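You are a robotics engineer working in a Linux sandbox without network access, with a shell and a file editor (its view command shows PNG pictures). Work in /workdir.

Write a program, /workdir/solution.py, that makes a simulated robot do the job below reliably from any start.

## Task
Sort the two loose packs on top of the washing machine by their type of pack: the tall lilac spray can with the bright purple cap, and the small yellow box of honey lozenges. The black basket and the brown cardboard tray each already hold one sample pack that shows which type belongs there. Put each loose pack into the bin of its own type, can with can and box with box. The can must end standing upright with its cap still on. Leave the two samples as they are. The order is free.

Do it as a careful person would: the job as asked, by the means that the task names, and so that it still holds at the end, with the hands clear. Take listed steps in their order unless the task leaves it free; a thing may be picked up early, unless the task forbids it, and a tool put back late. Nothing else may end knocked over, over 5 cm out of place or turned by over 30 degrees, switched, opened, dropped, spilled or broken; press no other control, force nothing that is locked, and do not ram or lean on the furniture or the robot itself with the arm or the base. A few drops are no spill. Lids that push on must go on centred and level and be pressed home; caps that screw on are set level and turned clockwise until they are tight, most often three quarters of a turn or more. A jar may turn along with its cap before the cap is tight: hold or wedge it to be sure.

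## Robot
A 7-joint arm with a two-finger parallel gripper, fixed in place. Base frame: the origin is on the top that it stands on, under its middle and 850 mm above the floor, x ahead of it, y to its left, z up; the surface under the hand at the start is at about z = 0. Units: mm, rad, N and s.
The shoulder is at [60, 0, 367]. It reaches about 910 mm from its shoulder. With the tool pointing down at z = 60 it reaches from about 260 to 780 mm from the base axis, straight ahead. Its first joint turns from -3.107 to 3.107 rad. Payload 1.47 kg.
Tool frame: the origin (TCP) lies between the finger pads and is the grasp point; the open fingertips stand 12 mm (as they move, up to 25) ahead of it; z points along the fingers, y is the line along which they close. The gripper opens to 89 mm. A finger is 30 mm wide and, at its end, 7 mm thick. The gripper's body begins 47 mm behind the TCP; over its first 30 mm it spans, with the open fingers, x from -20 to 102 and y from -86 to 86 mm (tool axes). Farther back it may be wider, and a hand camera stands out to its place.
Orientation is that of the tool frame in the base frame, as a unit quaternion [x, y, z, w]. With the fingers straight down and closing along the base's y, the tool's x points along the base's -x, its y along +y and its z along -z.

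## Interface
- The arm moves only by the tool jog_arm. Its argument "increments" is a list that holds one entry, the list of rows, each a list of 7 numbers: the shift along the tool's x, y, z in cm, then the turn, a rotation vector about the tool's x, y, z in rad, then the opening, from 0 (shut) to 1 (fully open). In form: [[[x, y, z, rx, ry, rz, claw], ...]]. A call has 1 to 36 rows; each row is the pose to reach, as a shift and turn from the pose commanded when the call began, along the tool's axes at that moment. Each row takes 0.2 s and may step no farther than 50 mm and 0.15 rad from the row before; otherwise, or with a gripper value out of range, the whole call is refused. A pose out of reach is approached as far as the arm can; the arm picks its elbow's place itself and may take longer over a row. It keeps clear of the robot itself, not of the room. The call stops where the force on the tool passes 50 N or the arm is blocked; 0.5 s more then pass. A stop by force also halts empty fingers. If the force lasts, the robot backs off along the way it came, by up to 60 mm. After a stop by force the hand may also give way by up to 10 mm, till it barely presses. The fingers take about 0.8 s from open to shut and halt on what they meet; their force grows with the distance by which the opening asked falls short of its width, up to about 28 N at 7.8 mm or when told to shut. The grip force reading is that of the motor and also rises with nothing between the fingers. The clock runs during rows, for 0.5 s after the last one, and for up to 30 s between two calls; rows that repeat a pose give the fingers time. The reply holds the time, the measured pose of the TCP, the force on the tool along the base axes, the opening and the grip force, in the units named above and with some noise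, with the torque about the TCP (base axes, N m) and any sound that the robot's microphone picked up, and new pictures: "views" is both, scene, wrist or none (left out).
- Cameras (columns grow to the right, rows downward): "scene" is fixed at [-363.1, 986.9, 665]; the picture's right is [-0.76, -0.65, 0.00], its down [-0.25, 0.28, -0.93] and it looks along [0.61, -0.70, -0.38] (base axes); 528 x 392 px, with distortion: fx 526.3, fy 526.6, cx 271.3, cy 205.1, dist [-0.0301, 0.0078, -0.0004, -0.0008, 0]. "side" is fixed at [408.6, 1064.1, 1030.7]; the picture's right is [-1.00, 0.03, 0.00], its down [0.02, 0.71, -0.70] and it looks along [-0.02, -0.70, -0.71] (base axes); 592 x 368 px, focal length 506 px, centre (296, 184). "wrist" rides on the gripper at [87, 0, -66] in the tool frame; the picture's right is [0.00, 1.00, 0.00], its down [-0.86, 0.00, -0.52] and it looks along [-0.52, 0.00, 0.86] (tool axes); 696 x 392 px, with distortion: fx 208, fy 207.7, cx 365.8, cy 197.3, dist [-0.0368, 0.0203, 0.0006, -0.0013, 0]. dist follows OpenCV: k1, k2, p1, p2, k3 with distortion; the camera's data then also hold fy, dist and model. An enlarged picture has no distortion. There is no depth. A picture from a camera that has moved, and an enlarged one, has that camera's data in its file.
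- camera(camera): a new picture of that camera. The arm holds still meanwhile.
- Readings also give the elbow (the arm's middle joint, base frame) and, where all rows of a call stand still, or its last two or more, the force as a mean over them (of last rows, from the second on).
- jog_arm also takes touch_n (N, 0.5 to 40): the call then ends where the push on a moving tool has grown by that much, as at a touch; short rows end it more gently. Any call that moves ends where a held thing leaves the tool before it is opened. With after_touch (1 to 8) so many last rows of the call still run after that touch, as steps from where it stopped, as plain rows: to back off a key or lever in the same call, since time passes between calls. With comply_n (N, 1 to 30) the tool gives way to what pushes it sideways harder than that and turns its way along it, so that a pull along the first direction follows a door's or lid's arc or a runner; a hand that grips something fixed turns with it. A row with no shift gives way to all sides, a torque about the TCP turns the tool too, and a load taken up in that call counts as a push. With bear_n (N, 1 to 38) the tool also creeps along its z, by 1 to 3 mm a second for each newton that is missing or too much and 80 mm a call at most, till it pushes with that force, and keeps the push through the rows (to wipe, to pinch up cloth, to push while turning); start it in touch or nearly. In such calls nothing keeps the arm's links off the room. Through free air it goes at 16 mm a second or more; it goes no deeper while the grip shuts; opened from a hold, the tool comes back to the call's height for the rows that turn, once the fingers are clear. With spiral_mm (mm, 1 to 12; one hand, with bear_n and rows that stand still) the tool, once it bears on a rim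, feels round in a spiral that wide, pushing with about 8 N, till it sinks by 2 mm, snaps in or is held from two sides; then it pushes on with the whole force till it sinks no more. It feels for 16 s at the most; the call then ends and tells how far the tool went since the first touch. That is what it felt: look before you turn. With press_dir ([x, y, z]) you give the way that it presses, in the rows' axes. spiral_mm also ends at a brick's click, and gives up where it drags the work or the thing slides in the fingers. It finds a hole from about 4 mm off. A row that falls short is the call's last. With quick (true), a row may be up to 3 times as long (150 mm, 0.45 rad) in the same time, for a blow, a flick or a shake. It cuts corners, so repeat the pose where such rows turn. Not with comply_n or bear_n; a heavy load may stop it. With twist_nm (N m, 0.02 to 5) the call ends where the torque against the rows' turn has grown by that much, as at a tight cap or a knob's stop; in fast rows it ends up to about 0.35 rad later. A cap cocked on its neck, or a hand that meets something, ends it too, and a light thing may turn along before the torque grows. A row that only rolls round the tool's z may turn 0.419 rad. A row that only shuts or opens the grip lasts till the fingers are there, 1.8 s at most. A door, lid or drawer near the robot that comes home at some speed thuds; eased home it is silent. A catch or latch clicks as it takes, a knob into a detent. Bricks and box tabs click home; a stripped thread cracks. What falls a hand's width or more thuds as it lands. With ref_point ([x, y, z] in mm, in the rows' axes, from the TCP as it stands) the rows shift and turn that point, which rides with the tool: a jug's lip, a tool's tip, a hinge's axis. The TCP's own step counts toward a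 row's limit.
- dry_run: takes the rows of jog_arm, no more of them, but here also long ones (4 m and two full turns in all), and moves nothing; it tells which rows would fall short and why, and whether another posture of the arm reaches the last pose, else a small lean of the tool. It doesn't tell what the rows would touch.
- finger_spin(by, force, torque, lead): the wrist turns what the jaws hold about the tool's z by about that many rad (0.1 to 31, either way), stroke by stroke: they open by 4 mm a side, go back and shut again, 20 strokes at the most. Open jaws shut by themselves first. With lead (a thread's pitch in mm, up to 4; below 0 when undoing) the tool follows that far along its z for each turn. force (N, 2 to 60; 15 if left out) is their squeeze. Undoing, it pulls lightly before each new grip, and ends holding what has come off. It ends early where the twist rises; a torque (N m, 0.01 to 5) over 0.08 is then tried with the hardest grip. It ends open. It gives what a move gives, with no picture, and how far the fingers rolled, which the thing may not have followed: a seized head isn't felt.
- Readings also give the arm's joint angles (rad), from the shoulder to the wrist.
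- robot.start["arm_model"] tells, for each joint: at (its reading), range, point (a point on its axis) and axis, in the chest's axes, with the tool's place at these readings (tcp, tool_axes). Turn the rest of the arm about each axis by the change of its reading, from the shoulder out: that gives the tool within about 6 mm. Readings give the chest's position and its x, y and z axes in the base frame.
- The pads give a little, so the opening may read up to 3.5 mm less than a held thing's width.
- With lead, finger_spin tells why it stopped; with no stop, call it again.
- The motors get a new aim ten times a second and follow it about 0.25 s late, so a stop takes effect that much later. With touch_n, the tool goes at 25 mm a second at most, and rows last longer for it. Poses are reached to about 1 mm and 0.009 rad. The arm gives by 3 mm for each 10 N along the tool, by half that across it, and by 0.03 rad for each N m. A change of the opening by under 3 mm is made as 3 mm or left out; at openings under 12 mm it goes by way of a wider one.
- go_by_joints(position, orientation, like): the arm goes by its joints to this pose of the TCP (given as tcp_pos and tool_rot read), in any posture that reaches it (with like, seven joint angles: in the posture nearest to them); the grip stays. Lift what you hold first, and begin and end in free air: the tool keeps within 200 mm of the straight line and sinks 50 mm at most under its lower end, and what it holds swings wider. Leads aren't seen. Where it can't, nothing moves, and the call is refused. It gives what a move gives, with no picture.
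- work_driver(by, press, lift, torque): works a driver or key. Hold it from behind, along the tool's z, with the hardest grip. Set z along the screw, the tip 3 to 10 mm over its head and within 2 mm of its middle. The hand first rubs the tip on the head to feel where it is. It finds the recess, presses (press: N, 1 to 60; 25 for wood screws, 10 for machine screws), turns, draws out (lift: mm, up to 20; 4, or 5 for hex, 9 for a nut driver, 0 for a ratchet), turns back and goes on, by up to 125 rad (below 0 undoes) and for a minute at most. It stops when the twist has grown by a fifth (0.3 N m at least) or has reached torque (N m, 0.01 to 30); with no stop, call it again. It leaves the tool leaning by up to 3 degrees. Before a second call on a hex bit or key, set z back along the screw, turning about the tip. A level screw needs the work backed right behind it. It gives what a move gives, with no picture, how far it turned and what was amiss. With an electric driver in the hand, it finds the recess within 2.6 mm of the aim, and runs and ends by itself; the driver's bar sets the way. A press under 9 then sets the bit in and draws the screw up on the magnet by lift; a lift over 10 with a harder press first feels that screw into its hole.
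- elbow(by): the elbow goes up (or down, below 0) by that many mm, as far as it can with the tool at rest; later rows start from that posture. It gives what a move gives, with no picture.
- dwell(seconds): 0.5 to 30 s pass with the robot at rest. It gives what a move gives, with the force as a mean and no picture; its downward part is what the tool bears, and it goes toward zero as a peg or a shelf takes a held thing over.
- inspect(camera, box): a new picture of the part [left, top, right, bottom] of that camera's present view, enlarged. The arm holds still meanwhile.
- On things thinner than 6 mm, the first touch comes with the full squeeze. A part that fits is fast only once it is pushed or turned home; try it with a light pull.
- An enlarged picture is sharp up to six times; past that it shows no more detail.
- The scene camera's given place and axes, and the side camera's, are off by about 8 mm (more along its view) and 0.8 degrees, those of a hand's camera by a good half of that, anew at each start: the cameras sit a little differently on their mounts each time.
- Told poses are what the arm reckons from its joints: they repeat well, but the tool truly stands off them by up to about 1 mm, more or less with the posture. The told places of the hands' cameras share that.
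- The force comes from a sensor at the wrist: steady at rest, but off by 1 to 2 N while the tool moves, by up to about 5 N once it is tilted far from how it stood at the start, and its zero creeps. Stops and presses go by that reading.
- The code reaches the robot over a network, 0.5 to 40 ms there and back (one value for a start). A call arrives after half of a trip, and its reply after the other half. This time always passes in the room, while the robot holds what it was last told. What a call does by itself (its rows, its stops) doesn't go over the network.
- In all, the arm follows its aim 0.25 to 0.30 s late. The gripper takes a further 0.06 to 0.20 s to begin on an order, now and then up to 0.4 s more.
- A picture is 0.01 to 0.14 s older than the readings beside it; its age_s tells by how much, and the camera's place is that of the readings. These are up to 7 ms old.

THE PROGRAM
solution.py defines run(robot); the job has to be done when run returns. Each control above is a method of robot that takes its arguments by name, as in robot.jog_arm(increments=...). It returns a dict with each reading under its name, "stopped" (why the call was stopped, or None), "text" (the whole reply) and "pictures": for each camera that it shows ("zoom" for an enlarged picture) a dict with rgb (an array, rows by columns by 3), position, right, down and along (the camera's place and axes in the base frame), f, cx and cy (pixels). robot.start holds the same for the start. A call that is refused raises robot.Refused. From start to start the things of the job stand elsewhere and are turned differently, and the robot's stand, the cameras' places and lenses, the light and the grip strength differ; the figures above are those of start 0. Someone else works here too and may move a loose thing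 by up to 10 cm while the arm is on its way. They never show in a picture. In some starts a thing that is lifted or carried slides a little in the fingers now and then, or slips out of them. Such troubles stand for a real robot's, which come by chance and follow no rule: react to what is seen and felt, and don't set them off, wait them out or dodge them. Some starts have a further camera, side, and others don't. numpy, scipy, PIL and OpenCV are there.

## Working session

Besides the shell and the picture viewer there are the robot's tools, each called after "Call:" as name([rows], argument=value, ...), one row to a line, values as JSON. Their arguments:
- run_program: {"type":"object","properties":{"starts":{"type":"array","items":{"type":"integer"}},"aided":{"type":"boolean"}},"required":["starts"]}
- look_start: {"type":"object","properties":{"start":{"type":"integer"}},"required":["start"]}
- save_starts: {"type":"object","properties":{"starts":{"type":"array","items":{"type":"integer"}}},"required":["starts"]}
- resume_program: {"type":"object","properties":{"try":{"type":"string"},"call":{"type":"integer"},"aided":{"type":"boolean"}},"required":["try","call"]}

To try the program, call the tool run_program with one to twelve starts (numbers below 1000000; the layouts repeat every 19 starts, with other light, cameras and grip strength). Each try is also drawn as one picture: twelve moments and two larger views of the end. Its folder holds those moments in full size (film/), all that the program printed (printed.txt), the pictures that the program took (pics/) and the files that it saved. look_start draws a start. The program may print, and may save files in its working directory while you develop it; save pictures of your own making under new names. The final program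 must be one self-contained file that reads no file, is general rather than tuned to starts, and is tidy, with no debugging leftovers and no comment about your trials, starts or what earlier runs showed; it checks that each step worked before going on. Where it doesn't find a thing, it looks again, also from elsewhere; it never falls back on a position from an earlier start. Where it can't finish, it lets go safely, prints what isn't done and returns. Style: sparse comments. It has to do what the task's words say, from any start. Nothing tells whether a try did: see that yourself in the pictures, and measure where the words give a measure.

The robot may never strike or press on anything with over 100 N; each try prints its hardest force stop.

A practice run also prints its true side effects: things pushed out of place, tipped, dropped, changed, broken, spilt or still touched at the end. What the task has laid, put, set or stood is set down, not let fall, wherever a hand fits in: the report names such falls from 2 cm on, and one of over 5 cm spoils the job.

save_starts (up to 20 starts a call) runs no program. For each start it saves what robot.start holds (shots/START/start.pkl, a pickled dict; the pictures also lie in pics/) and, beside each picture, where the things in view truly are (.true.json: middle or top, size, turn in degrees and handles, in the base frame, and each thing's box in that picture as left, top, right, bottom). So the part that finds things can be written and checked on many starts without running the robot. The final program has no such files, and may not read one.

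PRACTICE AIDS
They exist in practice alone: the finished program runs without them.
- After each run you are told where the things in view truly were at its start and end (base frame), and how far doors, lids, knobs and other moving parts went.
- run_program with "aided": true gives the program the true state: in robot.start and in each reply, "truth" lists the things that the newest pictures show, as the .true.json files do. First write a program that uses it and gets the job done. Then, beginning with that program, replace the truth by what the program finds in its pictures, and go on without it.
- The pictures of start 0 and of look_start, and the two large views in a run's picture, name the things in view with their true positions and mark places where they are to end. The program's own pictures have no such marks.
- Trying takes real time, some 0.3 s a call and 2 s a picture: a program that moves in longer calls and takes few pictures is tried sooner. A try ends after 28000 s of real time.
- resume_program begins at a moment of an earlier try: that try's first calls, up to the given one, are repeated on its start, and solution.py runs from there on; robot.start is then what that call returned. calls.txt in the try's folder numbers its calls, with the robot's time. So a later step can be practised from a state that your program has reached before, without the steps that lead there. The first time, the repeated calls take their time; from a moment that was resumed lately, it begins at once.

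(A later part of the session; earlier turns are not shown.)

```bash
cd /workdir; cat src/b_world.py
```

```text
# ---------------------------------------------------------------- the things and the room

CAN_RADIUS, CAN_HEIGHT, CAP_HEIGHT, SAMPLE_CAN_HEIGHT = 27.0, 245.0, 50.0, 201.0
BOX_HALF = np.array([42.5, 12.0, 35.0])
SAMPLE_BOX_HALF = np.array([50.0, 15.0, 45.0])
BIN_FLOOR = 4.0
TAP_SPACING, TAP_HEIGHT = 140.0, 170.0
WASHER_HALF = (260.0, 210.0)


@dataclass
class Bin:
    half: tuple
    height: float
    corner: float
    taper: float
    wall: float


BINS = {"tray": Bin((150.0, 80.0), 35.0, 11.0, 0.02, 4.0),
        "basket": Bin((125.0, 74.5), 118.0, 33.0, 0.145, 6.0)}
HALF_SIZES = {"can": np.array([CAN_RADIUS, CAN_RADIUS, CAN_HEIGHT / 2]),
              "sample can": np.array([CAN_RADIUS, CAN_RADIUS, SAMPLE_CAN_HEIGHT / 2]),
              "box": BOX_HALF, "sample box": SAMPLE_BOX_HALF}
CORNERS = np.array(list(itertools.product((-1.0, 1.0), repeat=3)))


def ring(radius, z, count=24):
    return heading(np.arange(count) * 2 * np.pi / count) * radius + z * UP


def load_balls(pack):
    if pack == "can":
        z = CAN_HEIGHT / 2
        rim = [(*p, 5) for p in ring(CAN_RADIUS - 3, 4 - z, 8)]
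        return np.array(chain(CAN_RADIUS + 1, (0, 0, 27 - z), (0, 0, z - 20)) + rim)
    core = [(x, 0, z, 13) for x in (-30, -10, 10, 30) for z in (-23, 0, 23)]
    return np.array(core + [(*p, 5) for p in CORNERS * (BOX_HALF - 3)])


def stances(name):
    """The ways in which a pack can rest, as poses of its middle over the origin; upright first."""
    x, y, z = np.eye(3)
    axes = [(x, z), (-z, x)] if name.endswith("can") else [(x, z), (x, y), (-z, x)]
    poses = [make_pose(a, b, np.zeros(3)) for a, b in axes]
    return [shifted(pose, UP * (np.abs(pose[:3, 2]) @ HALF_SIZES[name])) for pose in poses]


def is_upright(pose):
    return pose[2, 2] > 0.97


def thing_solid(name, pose, margin, hollow=True):
    if name in BINS:
        b = BINS[name]
        if hollow:
            return solid(pose, b.half, (0, b.height), b.corner, b.taper, b.wall, margin)
        return solid(pose, b.half, (0, b.height), b.corner, b.taper, margin=margin)
    half = HALF_SIZES[name]
    if name.endswith("can") and is_upright(pose):
        return solid(pose, half, (0, pose[3, 2] + half[2]), CAN_RADIUS, margin=margin)
    along = pose[np.argmax(np.hypot(pose[:3, 0], pose[:3, 1]) * half)]
    frame = level_pose(*pose[3, :2], np.arctan2(along[1], along[0]))
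    extent = np.abs(to_local(to_world(CORNERS * half, pose), frame)).max(0)
    return solid(frame, extent, (0, extent[2]), margin=margin)


def room_solids(taps, margin):
    """Furniture about the taps' frame: x runs along the wall towards the dryer, y into the wall."""
    blocks = [((-2000, 2000), (55, 900), (0, 2000)),        # wall
              ((-90, 90), (-12, 60), (0, 195)),             # taps and hoses
              ((-135, 135), (40, 60), (0, 262)),            # panel behind the taps
              ((-2000, 2000), (-170, 900), (508, 2000)),    # shelf and what stands on it
              ((-2000, -270), (-110, 60), (0, 2000)),       # shelf bracket and sink tap
              ((-2000, -315), (-620, 60), (0, 70)),         # sink
              ((410, 2000), (-620, 60), (0, 70))]           # things on the dryer
    solids = []
    for x, y, z in blocks:
        middle = compose(level_pose(np.mean(x), np.mean(y), 0), taps)
        solids.append(solid(middle, (np.ptp(x) / 2 + margin, np.ptp(y) / 2 + margin), z))
    return solids


def washer_top(world):
    return compose(level_pose(0, -330, 0), world["taps"])


def obstacles(world, margin, skip=(), hollow=True):
    things = [thing_solid(name, pose, margin, hollow) for name, pose in world.items()
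              if name != "taps" and name not in skip]
    return things + room_solids(world["taps"], max(margin, 10))


# ---------------------------------------------------------------- grasps and placements

STANDOFFS = (95.0, 95.0, 95.0, 140.0)
LIFTS = (45.0, 60.0, 100.0, 140.0)
APPROACH_PLAY = {"can": 35.0, "box": 26.0}
RELEASE_PLAY = {"can": 28.0, "box": 11.0}
WITHDRAWAL = 92.0
OVER_RIM = 24.0
DRAG_HOVER = 50.0
ROOMINESS = {("box", "basket"): 1, ("can", "tray"): 2}
# Degrees that the fingers point down, and mm over the can's middle; the further ones suit a lying can.
CAN_GRIPS = [(2, 25), (2, 40), (10, 30), (19, 42), (27, 44)]
LYING_CAN_GRIPS = [(2, 5), (12, 10), (2, -20), (2, -50), (-20, 0), (-20, -40)]


def grip_options(pack, pose):
    """Poses of the pack in the tool's frame, the cost of each, and the width between the pads."""
    x, y, z = np.eye(3)
    tools, costs = [], []
    if pack == "can":
        choices = CAN_GRIPS if is_upright(pose) else CAN_GRIPS + LYING_CAN_GRIPS
        for (degrees, height), camera in itertools.product(choices, (1, -1)):
            pitch = np.radians(degrees)
            along = np.cos(pitch) * x - np.sin(pitch) * z
            tools.append(make_pose(camera * np.cross(along, y), along, height * z - 5 * along))
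            costs.append(900 * abs(pitch - 0.15) + 1200 * (camera < 0) + 30 * max(25 - height, 0))
        return invert(np.array(tools)), np.array(costs), 2 * CAN_RADIUS
    tall = np.argmax(np.abs(pose[:3, 2]))
    across, lengthwise = sorted({0, 1, 2} - {tall}, key=lambda axis: BOX_HALF[axis])
    width = 2 * BOX_HALF[across]
    up, ahead = np.eye(3)[tall] * np.sign(pose[tall, 2]), np.eye(3)[lengthwise]
    tilts = (-24, -12, 0, 8, 16, 24) if across == 1 else range(-60, 61, 12)
    for tilt, depth in itertools.product(np.radians(tilts), (35, 29, 23)):
        along = np.sin(tilt) * ahead - np.cos(tilt) * up
        sunk = min(depth, 2 * BOX_HALF[tall] - 5 - 15 * abs(np.sin(tilt)))
        tips = (BOX_HALF[tall] - sunk) * up + 12 * np.sin(tilt) * ahead
        tools.append(make_pose(np.cos(tilt) * ahead + np.sin(tilt) * up, along, tips - finger_reach(width) * along))
        costs.append(300 * abs(tilt) + 7 * (35 - depth) ** 2)
    return invert(np.array(tools)), np.array(costs), width


def twins(pack, pose):
    """Poses in which the pack may be taken: those that look the same, and a box rocked by the fingers."""
    if pack == "can":
        return compose(level_pose(0, 0, np.radians(range(0, 360, 5))), pose)
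    tall = np.argmax(np.abs(pose[:3, 2]))
    poses = [pose, moved(pose, 0, np.pi * pose[tall])]
    if tall == 1:
        return np.array(poses)
    rock = np.cross(pose[1], UP)
    return np.array([moved(p, 20 * np.cross(UP, rock) * angle + 8 * abs(angle) * UP, rock * angle)
                     for p in poses for angle in (0, -0.13, 0.13, -0.26, 0.26)])


def resting_ways(pack, site):
    """Poses in which the pack may be set down, and their costs; on the washer it is to be taken again."""
    if pack == "box":
        ways = np.array(stances(pack) + [moved(pose, 0, [np.pi, 0, 0]) for pose in stances(pack)])
        return ways, np.tile((0, 0 if site in BINS else 8000, 0), 2)
    upright, lying = stances(pack)
    ways = np.array([upright] if site in BINS else [upright, lying, moved(lying, 0, [np.pi, 0, 0])])
    return ways, 8000 * (ways[:, 2, 2] < 0.5)


def within_reach(tool):
    return np.linalg.norm(tool[:, 3] - 247 * tool[:, 2] - [60, 0, 367], axis=1) < 720


def draw(score, group, count, rng, softness):
    """Indices of entries with a low score, spread over the groups."""
    usable = np.flatnonzero(np.isfinite(score))
    if not len(usable):
        return usable
    score, group = score[usable], group[usable]
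    lowest = np.full(group.max() + 1, np.inf)
    np.minimum.at(lowest, group, score)
    weight = np.exp((lowest[group] - score) / softness)
    weight *= np.exp((score.min() - lowest[group]) / 1500) / np.bincount(group, weight)[group]
    return rng.choice(usable, count, p=weight / weight.sum())


@dataclass
class Visits:
    """Ways to a contact pose and away from it, as the postures before, at and after it."""
    before: np.ndarray
    at: np.ndarray
    after: np.ndarray
    grip: np.ndarray
    cost: np.ndarray

    def __getitem__(self, i):
        return Visits(self.before[i], self.at[i], self.after[i], self.grip[i], self.cost[i])


@dataclass
class Plan:
    handling: "Handling"
    cost: float
    grip: np.ndarray
    travel: np.ndarray
    pick: Visits
    carry: np.ndarray
    place: Visits


class Handling:
    """Plans how one pack gets from where it is into a bin, or onto the washer's free top."""

    def __init__(self, world, pack, site, width, rng):
        self.world, self.pack, self.site, self.width, self.rng = world, pack, site, width, rng
        if site in BINS:
            self.floor, self.half = shifted(world[site], BIN_FLOOR * UP), BINS[site].half
            self.rise = BINS[site].height + OVER_RIM - BIN_FLOOR
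        else:
            self.floor, self.half, self.rise = washer_top(world), WASHER_HALF, 50
        balls, near = load_balls(pack), obstacles(world, 1, [pack])
        opening = min(width + APPROACH_PLAY[pack], FULL_OPENING)
        self.travel = Space(obstacles(world, 10, hollow=False), opening)
        self.approach = Space(near, opening, arm_solids=[thing_solid(pack, world[pack], 5)])
        self.hold = Space(near, width, balls)
        self.carry = Space(obstacles(world, 7, [pack]), width, balls, pack == "can" and is_upright(world[pack]),
                           load_solids=[TABLE])
        self.release = Space(near, min(width + RELEASE_PLAY[pack], FULL_OPENING))

    def hand_cost(self, space, tools):
        cost = np.full(len(tools), np.inf)
        usable = within_reach(tools) & (tools[:, 2, 2] < 0.02)
        gaps = space.hand_gaps(tools[usable])
        cost[usable] = np.where(gaps.min(1) > 0, 1500 * tightness(gaps), np.inf)
        return cost

    def postures(self, space, tools, near):
        if not len(tools):
            raise NoWay
        q, valid = solve_postures(tools, near, self.rng)
        valid &= space.gaps(q).min(1) > 0
        if not valid.any():
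            raise NoWay
        return q[valid], valid

    def picks(self, near, grips, grip_cost, count):
        poses = twins(self.pack, self.world[self.pack])
        grip, twin = np.indices((len(grips), len(poses))).reshape(2, -1)
        tools = compose(invert(grips[grip]), poses[twin])
        cost = grip_cost[grip] + 3000 * np.abs(tools[:, 1, 2])
        drawn = draw(cost + self.hand_cost(self.approach, tools), grip, count, self.rng, 600)
        q, valid = self.postures(self.approach, tools[drawn], near)
        grip, tools, cost = grip[drawn[valid]], tools[drawn[valid]], cost[drawn[valid]]
        standoff = self.rng.choice(STANDOFFS, (len(q), 1))
        before, way_in = slide(self.approach, q, shifted(tools, -standoff * tools[:, 2]))
        slant = self.rng.choice([0, 0, 0.25, 0.7], len(q))
        lift = UP + slant[:, None] * heading(self.rng.uniform(-np.pi, np.pi, len(q)))
        lift *= self.rng.choice(LIFTS, (len(q), 1))
        after, way_out = slide(self.hold, q, shifted(tools, lift), grips[grip], leaving=True)
        ends = self.travel.rate(before[:, None]) + self.carry.rate(after[:, None], grips[grip])
        return Visits(before, q, after, grip, cost + way_in + way_out + ends + 1500 * slant)

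    def rests(self, grips, count):
        """Tool poses that set the pack down with room to spare, their grips and their costs."""
        rng, balls = self.rng, load_balls(self.pack)
        ways, way_cost = resting_ways(self.pack, self.site)
        grip, way = np.indices((len(grips), len(ways))).reshape(2, -1)
        downward = np.flatnonzero(compose(invert(grips[grip]), ways[way])[:, 2, 2] < 0.02)
        if not len(downward):
            raise NoWay
        drawn = rng.choice(downward, 12 * count)
        grip, way = grip[drawn], way[drawn]
        spots = rng.uniform(-1, 1, (len(grip), 3)) * [*np.subtract(self.half, 45), np.pi]
        solids = obstacles(self.world, 1, [self.pack], hollow=self.site in BINS) + [PLATE]
        for size, jitter in ((3 * count, 1.0), (3 * count, 0.4), (count, 0.0)):
            rests = compose(ways[way], compose(level_pose(*spots.T), self.floor))
            tools = compose(invert(grips[grip]), rests)
            room = solid_gaps(to_world(balls[:, :3], rests), balls[:, 3], solids).min(1)
            room = np.minimum(room, (self.half - np.abs(spots[:, :2])).min(1))
            cost = way_cost[way] + 1500 * tightness(room[:, None] / ROOMINESS.get((self.pack, self.site), 3))
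            score = np.where(room > 4, cost + self.hand_cost(self.release, tools), np.inf)
            sector = (wrap(spots[:, 2]) // (np.pi / 4) + 4).astype(int)
            drawn = draw(score - way_cost[way], 9 * (len(ways) * grip + way) + sector, size, rng, 200)
            if not len(drawn):
                raise NoWay
            grip, way = grip[drawn], way[drawn]
            spots = spots[drawn] + rng.normal(size=(size, 3)) * [6, 6, 0.1] * jitter
        return tools[drawn], grip, cost[drawn]

    def places(self, near, grips, count):
        tools, grip, cost = self.rests(grips, count)
        q, valid = self.postures(self.release, tools, near)
        tools, grip, cost, n = tools[valid], grip[valid], cost[valid], len(q)
        over = shifted(tools, self.rise * UP)
        back = -tools[:, 2]
        if self.pack == "box":
            back = unit(back + UP * self.rng.choice([0, 9], (n, 1)))
            lean = self.rng.choice([0, 0.2, 0.35, 0.5], (n, 1))
            away = yaw_of(self.world["taps"]) + self.rng.normal(0, 0.7, n)
            over = moved(over, 30 * lean * UP, lean * heading(away))
        before, way_in = slide(self.hold, q, over, grips[grip], steps=10)
        after, way_out = slide(self.release, q, shifted(tools, WITHDRAWAL * back))
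        return Visits(before, q, after, grip, cost + way_in + way_out + self.carry.rate(before[:, None], grips[grip]))

    def plan(self, q, grips, grip_cost, inertia, count=2000):
        """The cheapest whole motion; inertia favours near postures. Without costs of grips, the pack is held."""
        if grip_cost is None:
            picks = Visits(q[None], q[None], q[None], np.zeros(1, int), np.zeros(1))
        else:
            picks = self.picks(q, grips, grip_cost, count)
        picks = picks[shortlist(picks.cost + inertia * joint_distance(picks.before, q), picks.at, 300, 20)]
        used, picks.grip = np.unique(picks.grip, return_inverse=True)
        grips = grips[used]
        places = self.places(picks.after[self.rng.integers(len(picks.cost), size=count)], grips, count)
        i, j = np.nonzero((picks.grip[:, None] == places.grip) & np.isfinite(places.cost))
        length = joint_distance(picks.before[i], q) + joint_distance(picks.after[i], places.before[j])
        guess = picks.cost[i] + places.cost[j] + inertia * length
        best = shortlist(guess, np.hstack([picks.at[i], places.at[j]]), 16)
        picks, places = picks[i[best]], places[j[best]]
        carries, cost = connect(self.carry, picks.after, places.before, grips[picks.grip], self.rng)
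        travels = carries[:, :1]
        if grip_cost is not None:
            travels, travel_cost = connect(self.travel, q, picks.before, NO_GRIP, self.rng)
            cost += travel_cost
        cost += picks.cost + places.cost
        k = shortlist(cost, places.at, 1)[0]
        return Plan(self, cost[k], grips[picks.grip[k]], travels[k], picks[k], carries[k], places[k])

    def descent(self, q, grip, way, withdrawal, count=300):
        """The pack's poses on its way down, moved a little to where the latest estimates leave most room."""
        jitter = self.rng.normal(size=(count, 4)) * (6, 6, 0, 0.06) * self.rng.uniform(0, 1, (count, 1))
        way = [moved(pose, jitter[:, :3], jitter[:, 3:] * UP) for pose in way]
        q, cost = np.array([q] * count), 10 * np.linalg.norm(jitter, axis=1)
        for poses in way:
            tools = compose(invert(grip), poses)
            q, step_cost = slide(self.hold, q, tools, grip, leaving=True)
            cost += step_cost
        cost += slide(self.release, q, shifted(tools, withdrawal), leaving=True)[1]
        best = shortlist(cost, q, 1)[0]
        return [poses[best] for poses in way]


def way_out(world, held, q, width, rng, count=600):
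    """The end of a straight move that brings the hand clear of everything; None if it is clear already."""
    load = load_balls(held) if held else None
    grip = compose(world[held], invert(tool_pose(q))) if held else NO_GRIP
    near = Space(obstacles(world, 1, [held]), width, load, load_solids=[TABLE])
    free = Space(obstacles(world, 10, [held], hollow=False), width if held else FULL_OPENING, load, load_solids=[TABLE])
    if free.gaps(q[None], grip).min() > 6:
        return None
    tool = tool_pose(q)
    biases = np.array([0 * UP, 30 * UP, -30 * tool[2], 3 * UP, -3 * tool[2]])
    directions = unit(biases[rng.integers(len(biases), size=count)] + rng.normal(size=(count, 3)) * (1, 1, 0.4))
    targets = shifted(np.array([tool] * count), directions * rng.uniform(20, 170, (count, 1)))
    ends, cost = slide(near, np.array([q] * count), targets, grip, steps=12, leaving=True)
    cost += 3000 * tightness(free.gaps(ends, grip) - 8)
    return targets[np.argmin(cost)] if np.isfinite(cost).any() else None


def way_to_drag(world, pack, q, rng, count=2000):
    """A path to just over a hemmed-in pack, and the shift by which the fingertips may draw it into the open."""
    pose, balls, solids = world[pack], load_balls(pack), obstacles(world, 1, [pack])
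    near, free = Space(solids, 0), Space(obstacles(world, 10, hollow=False), 0)
    ways = heading(rng.uniform(-np.pi, np.pi, count))
    if pack == "can":
        ways = np.sign(ways[:, :1]) * unit(pose[2] * (1, 1, 0))
    shifts = ways * rng.uniform(40, 130, (count, 1))
    room = np.array([solid_gaps(to_world(balls[:, :3], pose) + share * shifts[:, None], balls[:, 3], solids + [PLATE])
                     for share in np.linspace(0, 1, 8)]).min(2)
    along = unit(rng.normal(size=(count, 3)) * (0.5, 0.5, 0) - UP)
    tools = make_pose(unit(np.cross(along, rng.normal(size=(count, 3)))), along, pose[3] * (1, 1, 2))
    tip = np.column_stack([np.clip(tools[:, :2, 2] / -0.15, -1, 1) * (15, 7), np.full(count, finger_reach(0))])
    tools = shifted(tools, -(tip[:, None] @ tools[:, :3])[:, 0])
    at, valid = solve_postures(tools, q, rng)
    valid &= (room > np.minimum(room[0] - 1, 4)).all(0)
    valid &= (np.abs(to_local(pose[3] + shifts, washer_top(world))[:, :2]) < WASHER_HALF).all(1)
    if not valid.any():
        raise NoWay
    at, tools, shifts = at[valid], tools[valid], shifts[valid]
    over, cost = slide(near, at, shifted(tools, DRAG_HOVER * UP))
    end, drag_cost = slide(near, at, shifted(tools, shifts))
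    cost += drag_cost + slide(near, end, shifted(tools, shifts + DRAG_HOVER * UP))[1] + free.rate(over[:, None])
    cost += 1000 * tools[:, 2, 2] - 50 * np.minimum(room[-1, valid], 120)
    best = shortlist(cost + 1.5 * joint_distance(over, q), at, 10)
    paths, path_cost = connect(free, q, over[best], NO_GRIP, rng)
    k = shortlist(cost[best] + path_cost, at[best], 1)[0]
    return paths[k], free, shifts[best[k]]


def way_to_view(solids, q, opening, mount, points, worth, earlier, rng, count=1500):
    """A path to a posture from which the wrist camera sees as much of the points' worth as it can."""
    space = Space(solids, opening)
    slope = rng.uniform(0.7, 1.55, (count, 1))
    along = heading(rng.uniform(-np.pi, np.pi, count)) * np.cos(slope) - UP * np.sin(slope)
    aim = np.average(points, 0, worth) + rng.normal(size=(count, 3)) * (60, 60, 0)
    cameras = make_pose(unit(np.cross(along, rng.normal(size=(count, 3)))), along,
                        aim - along * rng.uniform(280, 480, (count, 1)))
    goals, valid = solve_postures(compose(invert(mount), cameras), q, rng)
    goals, cameras = goals[valid], cameras[valid]
    if not len(goals):
        raise NoWay
    x, y, z = np.moveaxis(to_local(points, cameras), -1, 0)
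    framed = (np.abs(x) < 1.3 * z) & (y > -0.8 * z) & (y < np.where(np.abs(x) < 0.3 * z, 0.6, 0.15) * z)
    sights = points[:, None] + np.linspace(0.1, 0.8, 12)[:, None] * (cameras[:, None, None, 3] - points[:, None])
    blocked = solid_gaps(sights.reshape(-1, 12, 3), np.zeros(12), [PLATE, COLUMN, MAST]).min(1) < 10
    cost = (framed & ~blocked.reshape(framed.shape)) @ -worth
    for position in earlier:
        cost += 10 * np.maximum(200 - np.linalg.norm(cameras[:, 3] - position, axis=1), 0)
    best = shortlist(cost + space.rate(goals[:, None]) + 1.5 * joint_distance(goals, q), goals, 10)
    paths, path_cost = connect(space, q, goals[best], NO_GRIP, rng)
    return paths[shortlist(cost[best] + path_cost, goals[best], 1)[0]], space
```

```bash
cd /workdir; cat src/c_sight.py
```

```text
# ---------------------------------------------------------------- pictures

# Soft limits (none, full, full, none) of hue in degrees, of saturation and of brightness.
ANY = (-2, -1, 2, 3)
COLOURS = {"purple": ((252, 260, 284, 294), (0.45, 0.6, 2, 3), (0.08, 0.15, 2, 3)),
           "lilac": ((208, 216, 252, 260), (0.1, 0.17, 0.85, 0.95), (0.13, 0.22, 2, 3)),
           "yellow": ((35, 42, 62, 69), (0.2, 0.33, 2, 3), (0.2, 0.32, 2, 3)),
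           "olive": ((33, 40, 62, 72), (0.45, 0.62, 2, 3), (0.03, 0.06, 2, 3)),
           "brown": ((-5, 5, 24, 30), (0.28, 0.42, 2, 3), (0.05, 0.1, 0.55, 0.7)),
           "plum": ((255, 264, 300, 318), (0.12, 0.2, 0.5, 0.62), (0.08, 0.15, 0.7, 0.85)),
           "cream": ((32, 40, 64, 74), (0.07, 0.12, 0.3, 0.42), (0.25, 0.4, 2, 3)),
           "green": ((66, 78, 125, 145), (0.05, 0.1, 2, 3), (0.12, 0.22, 2, 3)),
           "orange": ((10, 17, 34, 40), (0.33, 0.46, 2, 3), (0.06, 0.13, 2, 3)),
           "black": ((-200, -190, 190, 200), ANY, (-2, -1, 0.17, 0.32)),
           "red": ((-22, -12, 8, 14), (0.45, 0.65, 2, 3), (0.2, 0.33, 2, 3)),
           "blue": ((208, 216, 234, 242), (0.45, 0.65, 2, 3), (0.2, 0.33, 2, 3))}
COARSE = 4


def colour_masks(rgb):
    smooth = cv2.blur(rgb, (5, 5))
    _, saturation, value = cv2.split(cv2.cvtColor(smooth, cv2.COLOR_RGB2HSV))
    grey = smooth[(saturation < 0.09) & (value > 0.5) & (value < 0.97)]
    if len(grey) > 2000:
        rgb = rgb / np.median(grey / grey.mean(1, keepdims=True), 0)
    hue, saturation, value = cv2.split(cv2.cvtColor(cv2.GaussianBlur(rgb, (0, 0), 0.7), cv2.COLOR_RGB2HSV))
    masks = {}
    for colour, limits in COLOURS.items():
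        middle = np.mean(limits[0])
        channels = middle + wrap(hue - middle, 360), saturation, value
        masks[colour] = np.prod([np.interp(*pair, (0, 1, 1, 0)) for pair in zip(channels, limits)], 0, np.float32)
    masks["yellow"] = np.maximum(masks["yellow"], masks["olive"])
    masks["carton"] = cv2.morphologyEx(np.maximum(masks["yellow"], masks["brown"]), cv2.MORPH_CLOSE, np.ones((5, 5)))
    return masks


def camera_pose(picture):
    return np.array([picture[key] for key in ("right", "down", "along", "position")], float)


def sample(image, pixels):
    """Interpolated values at rows of pixel positions."""
    return cv2.remap(image, pixels.astype(np.float32), None, cv2.INTER_LINEAR, borderMode=cv2.BORDER_REPLICATE)


class Part:
    """A convex piece of one colour, with points along its edges."""

    def __init__(self, vertices, colour, spacing, bare_axis=None, glossy=False):
        hull = ConvexHull(vertices)
        planes, face = np.unique(hull.equations.round(4) + 0.0, axis=0, return_inverse=True)
        self.colour, self.normals, self.offsets = colour, planes[:, :3], -planes[:, 3]
        self.painted = np.ones(len(planes), bool) if bare_axis is None else np.abs(planes[:, bare_axis]) < 0.5
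        self.middle, self.size = vertices.mean(0), np.sort(np.ptp(vertices, axis=0))[1]
        face, marks = face.ravel(), []
        for a, corner in np.ndindex(len(face), 3):
            left, right = face[a], face[hull.neighbors[a, corner]]
            if left < right:
                start, end = vertices[np.delete(hull.simplices[a], corner)]
                count = int(np.linalg.norm(end - start) / spacing) + 1
                step = (end - start) / count
                sense = np.sign(step @ np.cross(planes[left, :3], planes[right, :3]))
                marks += [(start + (k + 0.5) * step, sense * step, left, right) for k in range(count)]
        self.points, self.steps, self.left, self.right = map(np.array, zip(*marks))
        self.glossy_rim = glossy & ((self.normals[self.left] * self.normals[self.right]).sum(1) < 0.2)

    def outline(self, poses):
        """Where its colour ends, for poses in a camera's frame: pose index, points and steps along the edge."""
        eye = invert(poses)[:, 3]
        facing = (eye @ self.normals.T - self.offsets) / np.linalg.norm(eye - self.middle, axis=1, keepdims=True)
        lit = ((facing > 0) & self.painted).astype(np.int8)
        sense = lit[:, self.left] - lit[:, self.right]
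        # A grazed glossy face mirrors the room, so its colour ends short of the rim.
        sense *= ~self.glossy_rim | (np.maximum(facing[:, self.left], facing[:, self.right]) > 0.5)
        which, mark = np.nonzero(sense)
        points = (self.points @ poses[:, :3])[which, mark] + poses[which, 3]
        return which, points, (self.steps @ poses[:, :3])[which, mark] * sense[which, mark, None]

    def depth(self, pose, rays, hollow=False):
        """How far ahead each of a camera's rays meets it."""
        room = self.offsets - self.normals @ invert(pose)[3]
        slope = rays @ (self.normals @ pose[:3]).T + 1e-9
        entries = np.where(slope < 0, room / slope, -np.inf)
        near, far = entries.max(-1), np.where(slope > 0, room / slope, np.inf).min(-1)
        through_top = hollow & (entries[..., np.argmax(self.normals[:, 2])] == near)
        return np.where((near < far) & (near > 0), np.where(through_top, far, near), np.inf)


def lathe(*profile):
    return np.concatenate([ring(radius, z, 20) for radius, z in profile])


def bin_part(name, colour):
    b, angles = BINS[name], np.radians(np.add.outer([0, 90, 180, 270], [0, 30, 60, 90]))
    centres = np.array([(1, 1, 0), (-1, 1, 0), (-1, -1, 0), (1, -1, 0)]) * (np.append(b.half, 0) - b.corner)
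    levels = [centres[:, None] + heading(angles) * (b.corner - b.taper * (b.height - z)) + z * UP for z in (0, b.height)]
    return Part(np.reshape(levels, (-1, 3)), colour, 24)


def knob_part(x, colour):
    oval = ring(1, 0, 12)[:, [0, 2, 1]] * (10.5, 0, 22) + (x, 0, TAP_HEIGHT)
    return Part(np.concatenate([oval + (0, y, 0) for y in (-3, 3)]), colour, 20)


def can_parts(height, cap_colour, colour, foot):
    top, neck = height / 2, height / 2 - CAP_HEIGHT - 2
    return [Part(lathe((26.7, neck), (26.4, top - 6), (23, top)), cap_colour, 12, glossy=True),
            Part(lathe((CAN_RADIUS, foot - top), (CAN_RADIUS, neck)), colour, 20, bare_axis=2)]


SHAPES = {"basket": [bin_part("basket", "black")],
          "tray": [bin_part("tray", "orange")],
          "can": can_parts(CAN_HEIGHT, "purple", "lilac", 0),
          "box": [Part(CORNERS * BOX_HALF, "yellow", 8, bare_axis=0), Part(CORNERS * BOX_HALF, "carton", 12)],
          "sample can": can_parts(SAMPLE_CAN_HEIGHT, "plum", "cream", 38),
          "sample box": [Part(np.maximum(CORNERS * SAMPLE_BOX_HALF, (-99, -99, -33)), "green", 8)],
          "taps": [knob_part(-TAP_SPACING / 2, "red"), knob_part(TAP_SPACING / 2, "blue")]}
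PLATE_PART = Part(CORNERS * (141, 170, 50) + (0, 32, 50), "black", 1000)
FIXED_BALLS = np.array(chain(36, (-105, 160, 100), (-105, 160, 1200), gap=30) + chain(56, (60, 0, 130), (60, 0, 340)))


@dataclass
class Outline:
    """Points on a part's edge as one camera sees them."""
    which: np.ndarray
    points: np.ndarray
    pixels: np.ndarray
    outward: np.ndarray
    share: np.ndarray
    visible: np.ndarray


class View:
    """One picture without distortion, with its colour masks."""

    def __init__(self, camera, picture):
        self.camera, self.f, self.centre = camera, picture["f"], np.array([picture["cx"], picture["cy"]])
        self.told = self.pose = camera_pose(picture)
        rgb = np.asarray(picture["rgb"], np.float32) / 255
        self.size = np.array(rgb.shape[1::-1])
        lens, ideal = (np.array([[self.f, 0, self.centre[0]], [0, fy, self.centre[1]], [0, 0, 1]])
                       for fy in (picture.get("fy", self.f), self.f))
        source = cv2.initUndistortRectifyMap(lens, np.array(picture.get("dist", np.zeros(5)), float), None, ideal,
                                             rgb.shape[1::-1], cv2.CV_32FC2)[0]
        self.rgb = sample(rgb, source)
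        self.masks = colour_masks(self.rgb)
        self.blank = ((source < 3) | (source > self.size - 4)).any(-1)[COARSE // 2::COARSE, COARSE // 2::COARSE]
        self.rays = self.ray((np.moveaxis(np.indices(self.blank.shape)[::-1], 0, -1) + 0.5) * COARSE)
        self.robot, self.things = None, {}

    def ray(self, pixels):
        return np.concatenate([(pixels - self.centre) / self.f, np.ones_like(pixels[..., :1], float)], -1)

    def seen_from(self, poses):
        return compose(poses, invert(self.pose))

    def add_robot(self, q, opening):
        links, balls = link_poses(q[None])[0], ARM_BALLS + [hand_balls(opening)]
        centres = np.concatenate([FIXED_BALLS[:, :3]] + [to_world(b[:, :3], link) for b, link in zip(balls, links)])
        centres, radii = to_local(centres, self.pose), np.concatenate([FIXED_BALLS, *balls])[:, 3]
        rays, graze = unit(self.rays), (centres ** 2).sum(1) - radii ** 2
        along = rays @ centres[graze > 0].T
        depth = np.where(along > np.sqrt(graze[graze > 0]), along, np.inf).min(-1) * rays[..., 2]
        self.robot = np.where(self.blank, 0, np.minimum(depth, PLATE_PART.depth(self.seen_from(NO_GRIP), self.rays)))

    def add_thing(self, name, pose):
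        self.things[name] = np.min([part.depth(self.seen_from(pose), self.rays, name in BINS) for part in SHAPES[name]], 0)

    def cover(self, name):
        """Depth of whatever may hide the named thing; the robot's black parts hide the basket at any depth."""
        robot = np.where(np.isfinite(self.robot), 0, np.inf) if name == "basket" else self.robot
        depth = np.min([robot] + [depth for other, depth in self.things.items() if other != name], 0)
        return cv2.erode(np.minimum(depth, 1e5).astype(np.float32), np.ones((2, 2)))

    def outline(self, part, poses, cover):
        which, points, steps = part.outline(self.seen_from(poses))
        z = np.maximum(points[:, 2:], 1)
        pixels = self.centre + self.f * points[:, :2] / z
        plane = np.cross(unit(points), steps)
        length = np.linalg.norm(plane, axis=1)
        cell = np.clip(pixels // COARSE, 0, np.array(cover.shape[::-1]) - 1).astype(int)
        visible = (z[:, 0] > 20) & (z[:, 0] < cover[cell[:, 1], cell[:, 0]] + 6)
        visible &= ((pixels > 3) & (pixels < self.size - 4)).all(1)
        share = length / np.bincount(which, length + 1e-9)[which]
        return Outline(which, points, pixels, unit(plane[:, :2]), share, visible)

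    def agreement(self, name, poses, cover, tolerance):
        """For each pose, the share of the thing's outline that the colours bear out, and the share in view."""
        borne, shown = np.zeros((2, len(poses)))
        for part in SHAPES[name]:
            edge = self.outline(part, poses, cover)
            i = np.flatnonzero(edge.visible)
            reach = np.clip(tolerance * part.size * self.f / edge.points[i, 2], 2, 60)
            offsets = np.maximum(reach[:, None] * (0.3, 1), 1.2)[..., None] * edge.outward[i, None]
            spots = np.rint(edge.pixels[i, None] + [-offsets, offsets]).astype(int).clip(0, self.size - 1)
            inside, outside = self.masks[part.colour][spots[..., 1], spots[..., 0]]
            fit = (inside * (1 - 0.8 * outside)).mean(1)
            borne += np.bincount(edge.which[i], edge.share[i] * fit, len(poses))
            shown += np.bincount(edge.which[i], edge.share[i], len(poses))
        return np.array([borne, shown]) / len(SHAPES[name])

    def edges(self, part, pose, cover, reach):
        """Edges found near a part's outline: its points, their pixels' gradients, and the edges' offsets."""
        edge = self.outline(part, pose[None], cover)
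        points, pixels, outward = (x[edge.visible] for x in (edge.points, edge.pixels, edge.outward))
        if not len(points):
            return points, points, np.zeros(0)
        scale = self.f / points[:, 2:]
        reach = reach * (1 + 0.7 * scale)
        stride, steps = np.maximum(reach / 12, 0.7), np.arange(-20, 21)
        lines = pixels[:, None] + (stride * steps)[..., None] * outward[:, None]
        colour, rgb = np.cumsum(sample(self.masks[part.colour], lines), 1), sample(self.rgb, lines)
        contrast = (colour[:, 6:-7] - colour[:, 1:-12] - colour[:, 13:] + colour[:, 8:-5]) / 5
        change = np.linalg.norm(rgb[:, 2:] - rgb[:, :-2], axis=-1)
        nearness = np.exp(-(stride * steps[7:-6] / reach) ** 2)
        rows, best = np.arange(len(points)), np.argmax(contrast * np.sqrt(change[:, 6:-5]) * nearness, 1)
        around = best[:, None] + np.arange(5, 10)
        weight = np.take_along_axis(change, around - 1, 1) ** 3 + 1e-9
        offset = (weight * steps[around]).sum(1) / weight.sum(1) * stride[:, 0]
        found = (contrast[rows, best] > 0.35) & (np.abs(offset) < 1.5 * reach[:, 0])
        gradient = scale * np.column_stack([outward, -(outward * points[:, :2]).sum(1) / points[:, 2]])
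        return points[found], gradient[found], offset[found]


# ---------------------------------------------------------------- where the things are

# Standard deviations of shifts and turns along x, y and z.
CAMERA_DOUBT = {"wrist": (3.5, 3.5, 6, 0.007, 0.007, 0.005),
                "scene": (7, 7, 12, 0.012, 0.012, 0.01),
                "side": (7, 7, 12, 0.012, 0.012, 0.01)}
ARM_DOUBT = (1.3, 1.3, 1.1, 0.002, 0.002, 0.002)
TAPS_DOUBT = (50, 50, 2, 0.004, 0.004, 0.025)
RESTING_DOUBT = (25, 25, 1, 0.004, 0.004, 0.25)
RELEASED_DOUBT = (6, 6, 3, 0.08, 0.08, 0.1)
GRIP_DOUBT = (3, 0.7, 3, 0.015, 0.04, 0.015)
SLIDING_DOUBT = (2, 0.3, 2, 0.003, 0.012, 0.003)
SINKING_DOUBT = 12.0
DRIFT = (0.5, 0.5, 0.1, 0.0005, 0.0005, 0.005)
SLOT = {name: slice(6 * k, 6 * k + 6) for k, name in enumerate([*CAMERA_DOUBT, "arm", *SHAPES])}
# Rounds of the search: poses kept, tolerance of the outline as a share of the thing's size, jitter.
SEARCH_ROUNDS = [(100, 0.3, 1.0), (50, 0.3, 0.8), (50, 0.25, 0.5), (25, 0.2, 0.3), (10, 0.15, 0.2), (5, 0.15, 0.1),
                 (1, 0.15, 0.0)]


def inside(name, pose, points, margin=0.0):
    """Whether points lie over a bin."""
    return (np.abs(to_local(points, pose)[..., :2]) < np.subtract(BINS[name].half, margin)).all(-1)


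def leverage(points, slope, camera, pose):
    """How far edges in a picture move as a pose shifts and turns in the frame that the camera is given in."""
    push = slope @ camera[:3]
    return np.hstack([push, np.cross(to_world(points, camera) - pose[3], push)])


class Scene:
    """Estimates of the things' poses and of the cameras' mounting errors, filtered over all looks.

    A held pack's pose is kept in the tool's frame. Things are sighted once the wrist camera has
    borne them out, and missed when the pictures should show them but don't.
    """

    def __init__(self, picture, rng):
        self.rng, self.held, self.told_tool = rng, None, NO_GRIP
        self.onlooker = np.array(picture["position"], float)
        self.poses, self.covariance = {}, np.eye(6 * len(SLOT))
        self.trust, self.sighted, self.missed = dict.fromkeys(SHAPES, 0.0), set(), set()
        for camera, doubt in CAMERA_DOUBT.items():
            self.assume(camera, NO_GRIP, doubt)

    def assume(self, name, pose, doubt):
        self.poses[name] = pose
        self.covariance[SLOT[name]] = self.covariance[:, SLOT[name]] = 0
        self.loosen(name, doubt)

    def loosen(self, name, doubt):
        self.covariance[SLOT[name], SLOT[name]] += np.diag(np.square(doubt))

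    def settle(self, name, pose):
        self.assume(name, pose, TAPS_DOUBT if name == "taps" else RESTING_DOUBT)
        self.trust[name] = 0.0
        self.sighted.discard(name)

    def take(self, pack, grip):
        self.held = pack
        self.assume(pack, grip, GRIP_DOUBT)

    def put(self, tool):
        self.assume(self.held, compose(self.poses[self.held], tool), RELEASED_DOUBT)
        self.sighted.discard(self.held)
        self.trust[self.held], self.held = 0.0, None

    def forget(self, name):
        del self.poses[name]
        self.sighted.discard(name)
        self.missed.discard(name)
        if name == self.held:
            self.held = None

    def parent(self, name):
        return self.poses["arm"] if name == self.held else NO_GRIP

    @property
    def world(self):
        return {name: compose(self.poses[name], self.parent(name)) for name in SHAPES if name in self.poses}

    def wall_side(self):
        """The basket's frame with y towards the wall, which is away from the robot, the camera and the packs."""
        world = self.world
        pose = world.get("basket", world.get("tray", level_pose(450, 0, np.pi / 2)))
        in_front = np.array([0 * UP, self.onlooker] + [world[pack][3] for pack in ("box", "can") if pack in world])
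        return moved(pose, 0, np.pi * UP) if to_local(in_front, pose)[:, 1].clip(-200, 200).sum() > 0 else pose

    def update(self, pictures, q, opening):
        views = [View(*item) for item in pictures.items() if item[0] in CAMERA_DOUBT]
        self.told_tool = tool_pose(q)
        self.assume("arm", self.told_tool, ARM_DOUBT)
        self.aim(views)
        for view in views:
            view.add_robot(q, opening)
            for name, pose in self.world.items():
                view.add_thing(name, pose)
        for name in SHAPES:
            self.loosen(name, SLIDING_DOUBT if name == self.held else DRIFT)
            self.search(name, views)
        if self.held:
            sinking = np.append(SINKING_DOUBT * self.told_tool[:3, 2] * (1, 0, 1), np.zeros(3))
            self.covariance[SLOT[self.held], SLOT[self.held]] += np.outer(sinking, sinking)
        self.refine(views)
        for name, pose in self.world.items():
            borne, shown = np.array([v.agreement(name, pose[None], v.cover(name), 0.15)[:, 0] for v in views]).T
            confirmed = {v.camera for v, ok in zip(views, borne > np.maximum(0.4 * shown, 0.15)) if ok}
            self.trust[name] = max(self.trust[name], (borne - 0.35 * shown).sum())
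            if "wrist" in confirmed:
                self.sighted.add(name)
            if confirmed:
                self.missed.discard(name)
            elif shown.sum() > 0.5 and borne.sum() < 0.25 * shown.sum():
                self.missed.add(name)
        return views

    def aim(self, views):
        for view in views:
            view.pose = compose(self.poses[view.camera], view.told)
            if view.camera == "wrist":
                view.pose = compose(compose(view.pose, invert(self.told_tool)), self.poses["arm"])

    def plausible(self, name, places):
        usable = np.hypot(places[:, 0], places[:, 1]) < 1200
        if name.startswith("sample"):
            usable &= np.any([inside(b, self.poses[b], places, -120) for b in BINS if b in self.poses], 0)
        if name == "taps":
            usable &= (np.abs(to_local(places, self.wall_side())[:, :2] - (-160, 250)) < (180, 210)).all(1)
        return usable

    def seeds(self, name, views):
        """Spots (x, y, yaw) and ways to rest that put a part of the thing behind a pixel of its colour."""
        ways = np.array(stances(name) if name in HALF_SIZES else [NO_GRIP])
        spots, kinds, count = [np.zeros((0, 3))], [np.zeros(0, int)], 1500 // len(SHAPES[name])
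        for view, part in itertools.product(views, SHAPES[name]):
            blobs = cv2.connectedComponents((view.masks[part.colour] > 0.6).astype(np.uint8))[1]
            rows, columns = np.nonzero(blobs)
            if len(rows) < 8:
                continue
            weight = np.bincount(blobs[rows, columns])[blobs[rows, columns]] ** -0.4
            drawn = self.rng.choice(len(rows), count, p=weight / weight.sum())
            rays = view.ray(np.column_stack([columns[drawn], rows[drawn]])) @ view.pose[:3]
            kind, yaw = self.rng.integers(-1, len(ways), size=count).clip(0), self.rng.uniform(-np.pi, np.pi, count)
            if name == "taps":
                yaw[:] = yaw_of(self.wall_side())
            marks = part.points[self.rng.integers(len(part.points), size=count)]
            marks = part.middle + (marks - part.middle) * self.rng.uniform(0, 1, (count, 1))
            marks = to_world(marks[:, None], compose(ways[kind], level_pose(0, 0, yaw)))[:, 0]
            distance = (marks[:, 2] - view.pose[3, 2]) / np.minimum(rays[:, 2], -1e-3)
            places = view.pose[3] + distance[:, None] * rays - marks
            usable = (distance > 0) & self.plausible(name, places)
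            spots.append(np.column_stack([places[:, :2], yaw])[usable])
            kinds.append(kind[usable])
        return np.concatenate(spots), ways[np.concatenate(kinds)]

    def placed(self, name, spots, ways):
        """Poses for spots on the table or, for the held pack, in the plane between the pads."""
        if name == self.held:
            plane = make_pose(UP, np.array([0.0, 1.0, 0.0]), self.poses[name][3])
            return compose(compose(ways, invert(plane)), compose(level_pose(*spots.T), plane))
        floor = np.zeros(len(spots))
        for b in set(BINS) & set(self.poses):
            floor[inside(b, self.poses[b], spots * (1, 1, 0))] = BIN_FLOOR * (name in HALF_SIZES)
        return compose(ways, level_pose(*spots.T, floor))

    def search(self, name, views):
        """Look for a pose that explains the pictures clearly better than the present estimate."""
        covers, known, held = [view.cover(name) for view in views], self.poses.get(name), name == self.held

        def score(poses, tolerance=0.15):
            odd = 0.6 * np.linalg.norm(turn_between(known, poses), axis=1) if held else 0.08 * (abs(poses[:, 2, 2]) < 0.5)
            poses = compose(poses, self.parent(name))
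            borne, shown = sum(v.agreement(name, poses, cover, tolerance) for v, cover in zip(views, covers))
            return borne - 0.35 * shown - odd

        if held:
            stride = np.array([5, 5, 0.08])
            spots, ways = 1.6 * stride * self.rng.normal(size=(1200, 3)), np.array([known] * 1200)
            sunk = self.rng.uniform(-0.25, 1, (700, 1)) * HALF_SIZES[name].max()
            spots[:700, :2] -= sunk * self.told_tool[[2, 0], 2]
        else:
            stride = np.array((24, 24, 0.1) if name in BINS else (12, 12, 0.25 * (name != "taps")))
            spots, ways = self.seeds(name, views)
        if not len(spots):
            return
        for keep, tolerance, jitter in SEARCH_ROUNDS:
            best = np.argsort(-score(self.placed(name, spots, ways), tolerance))[:keep].repeat(500 // keep)
            spots, ways = spots[best] + jitter * stride * self.rng.normal(size=(len(best), 3)), ways[best]
        found, needed = self.placed(name, spots[:1], ways[:1]), 0.1
        if known is not None:
            nudges = self.rng.normal(size=(80, 3)) * ((1.5, 0.5, 1.5) if held else (3, 3, 1))
            old = score(shifted(np.array([known] * 80), nudges)).max()
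            far = np.linalg.norm(found[0, 3] - known[3]) > 130 and old > -0.08 and name not in self.missed
            needed = max(needed, old + (0.1 if held else 0.2), far * self.trust[name])
        if score(found)[0] > needed:
            if held:
                self.take(name, found[0])
            else:
                self.settle(name, found[0])
            for view in views:
                view.add_thing(name, self.world[name])

    def refine(self, views):
        """An iterated Kalman update from the edges in the pictures."""
        prior, information = dict(self.poses), np.linalg.inv(self.covariance)
        covers = {(view, name): view.cover(name) for view in views for name in self.world}
        change = np.zeros(len(information))
        for reach in (10, 8, 6, 4, 3, 2.5, 2, 2):
            hessian, gradient, world = information.copy(), information @ change, self.world
            for (view, name), cover in covers.items():
                found = [view.edges(part, world[name], cover, reach) for part in SHAPES[name]]
                points, slope, offset = (np.concatenate(x) for x in zip(*found))
                if len(offset) < 5:
                    continue
                rows = np.zeros((len(offset), len(change)))
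                to_parent = compose(view.pose, invert(self.parent(name)))
                riding = (name == self.held) - (view.camera == "wrist")
                rows[:, SLOT[name]] = leverage(points, slope, to_parent, self.poses[name])
                rows[:, SLOT[view.camera]] = -leverage(points, slope, NO_GRIP, NO_GRIP)
                rows[:, SLOT["arm"]] = riding * leverage(points, slope, view.pose, self.poses["arm"])
                noise = np.hypot(0.6, 0.5 * view.f / points[:, 2]) * max(reach / 3, 1)
                weight = min(1, 15 / len(offset)) / noise ** 2 / (1 + (offset / (1.5 * noise)) ** 2)
                hessian += rows.T @ (weight[:, None] * rows)
                gradient -= rows.T @ (weight * offset)
            change -= np.linalg.solve(hessian, gradient)
            self.poses = {name: moved(pose, *change[SLOT[name]].reshape(2, 3)) for name, pose in prior.items()}
            self.aim(views)
        self.covariance = np.linalg.inv(hessian)
```

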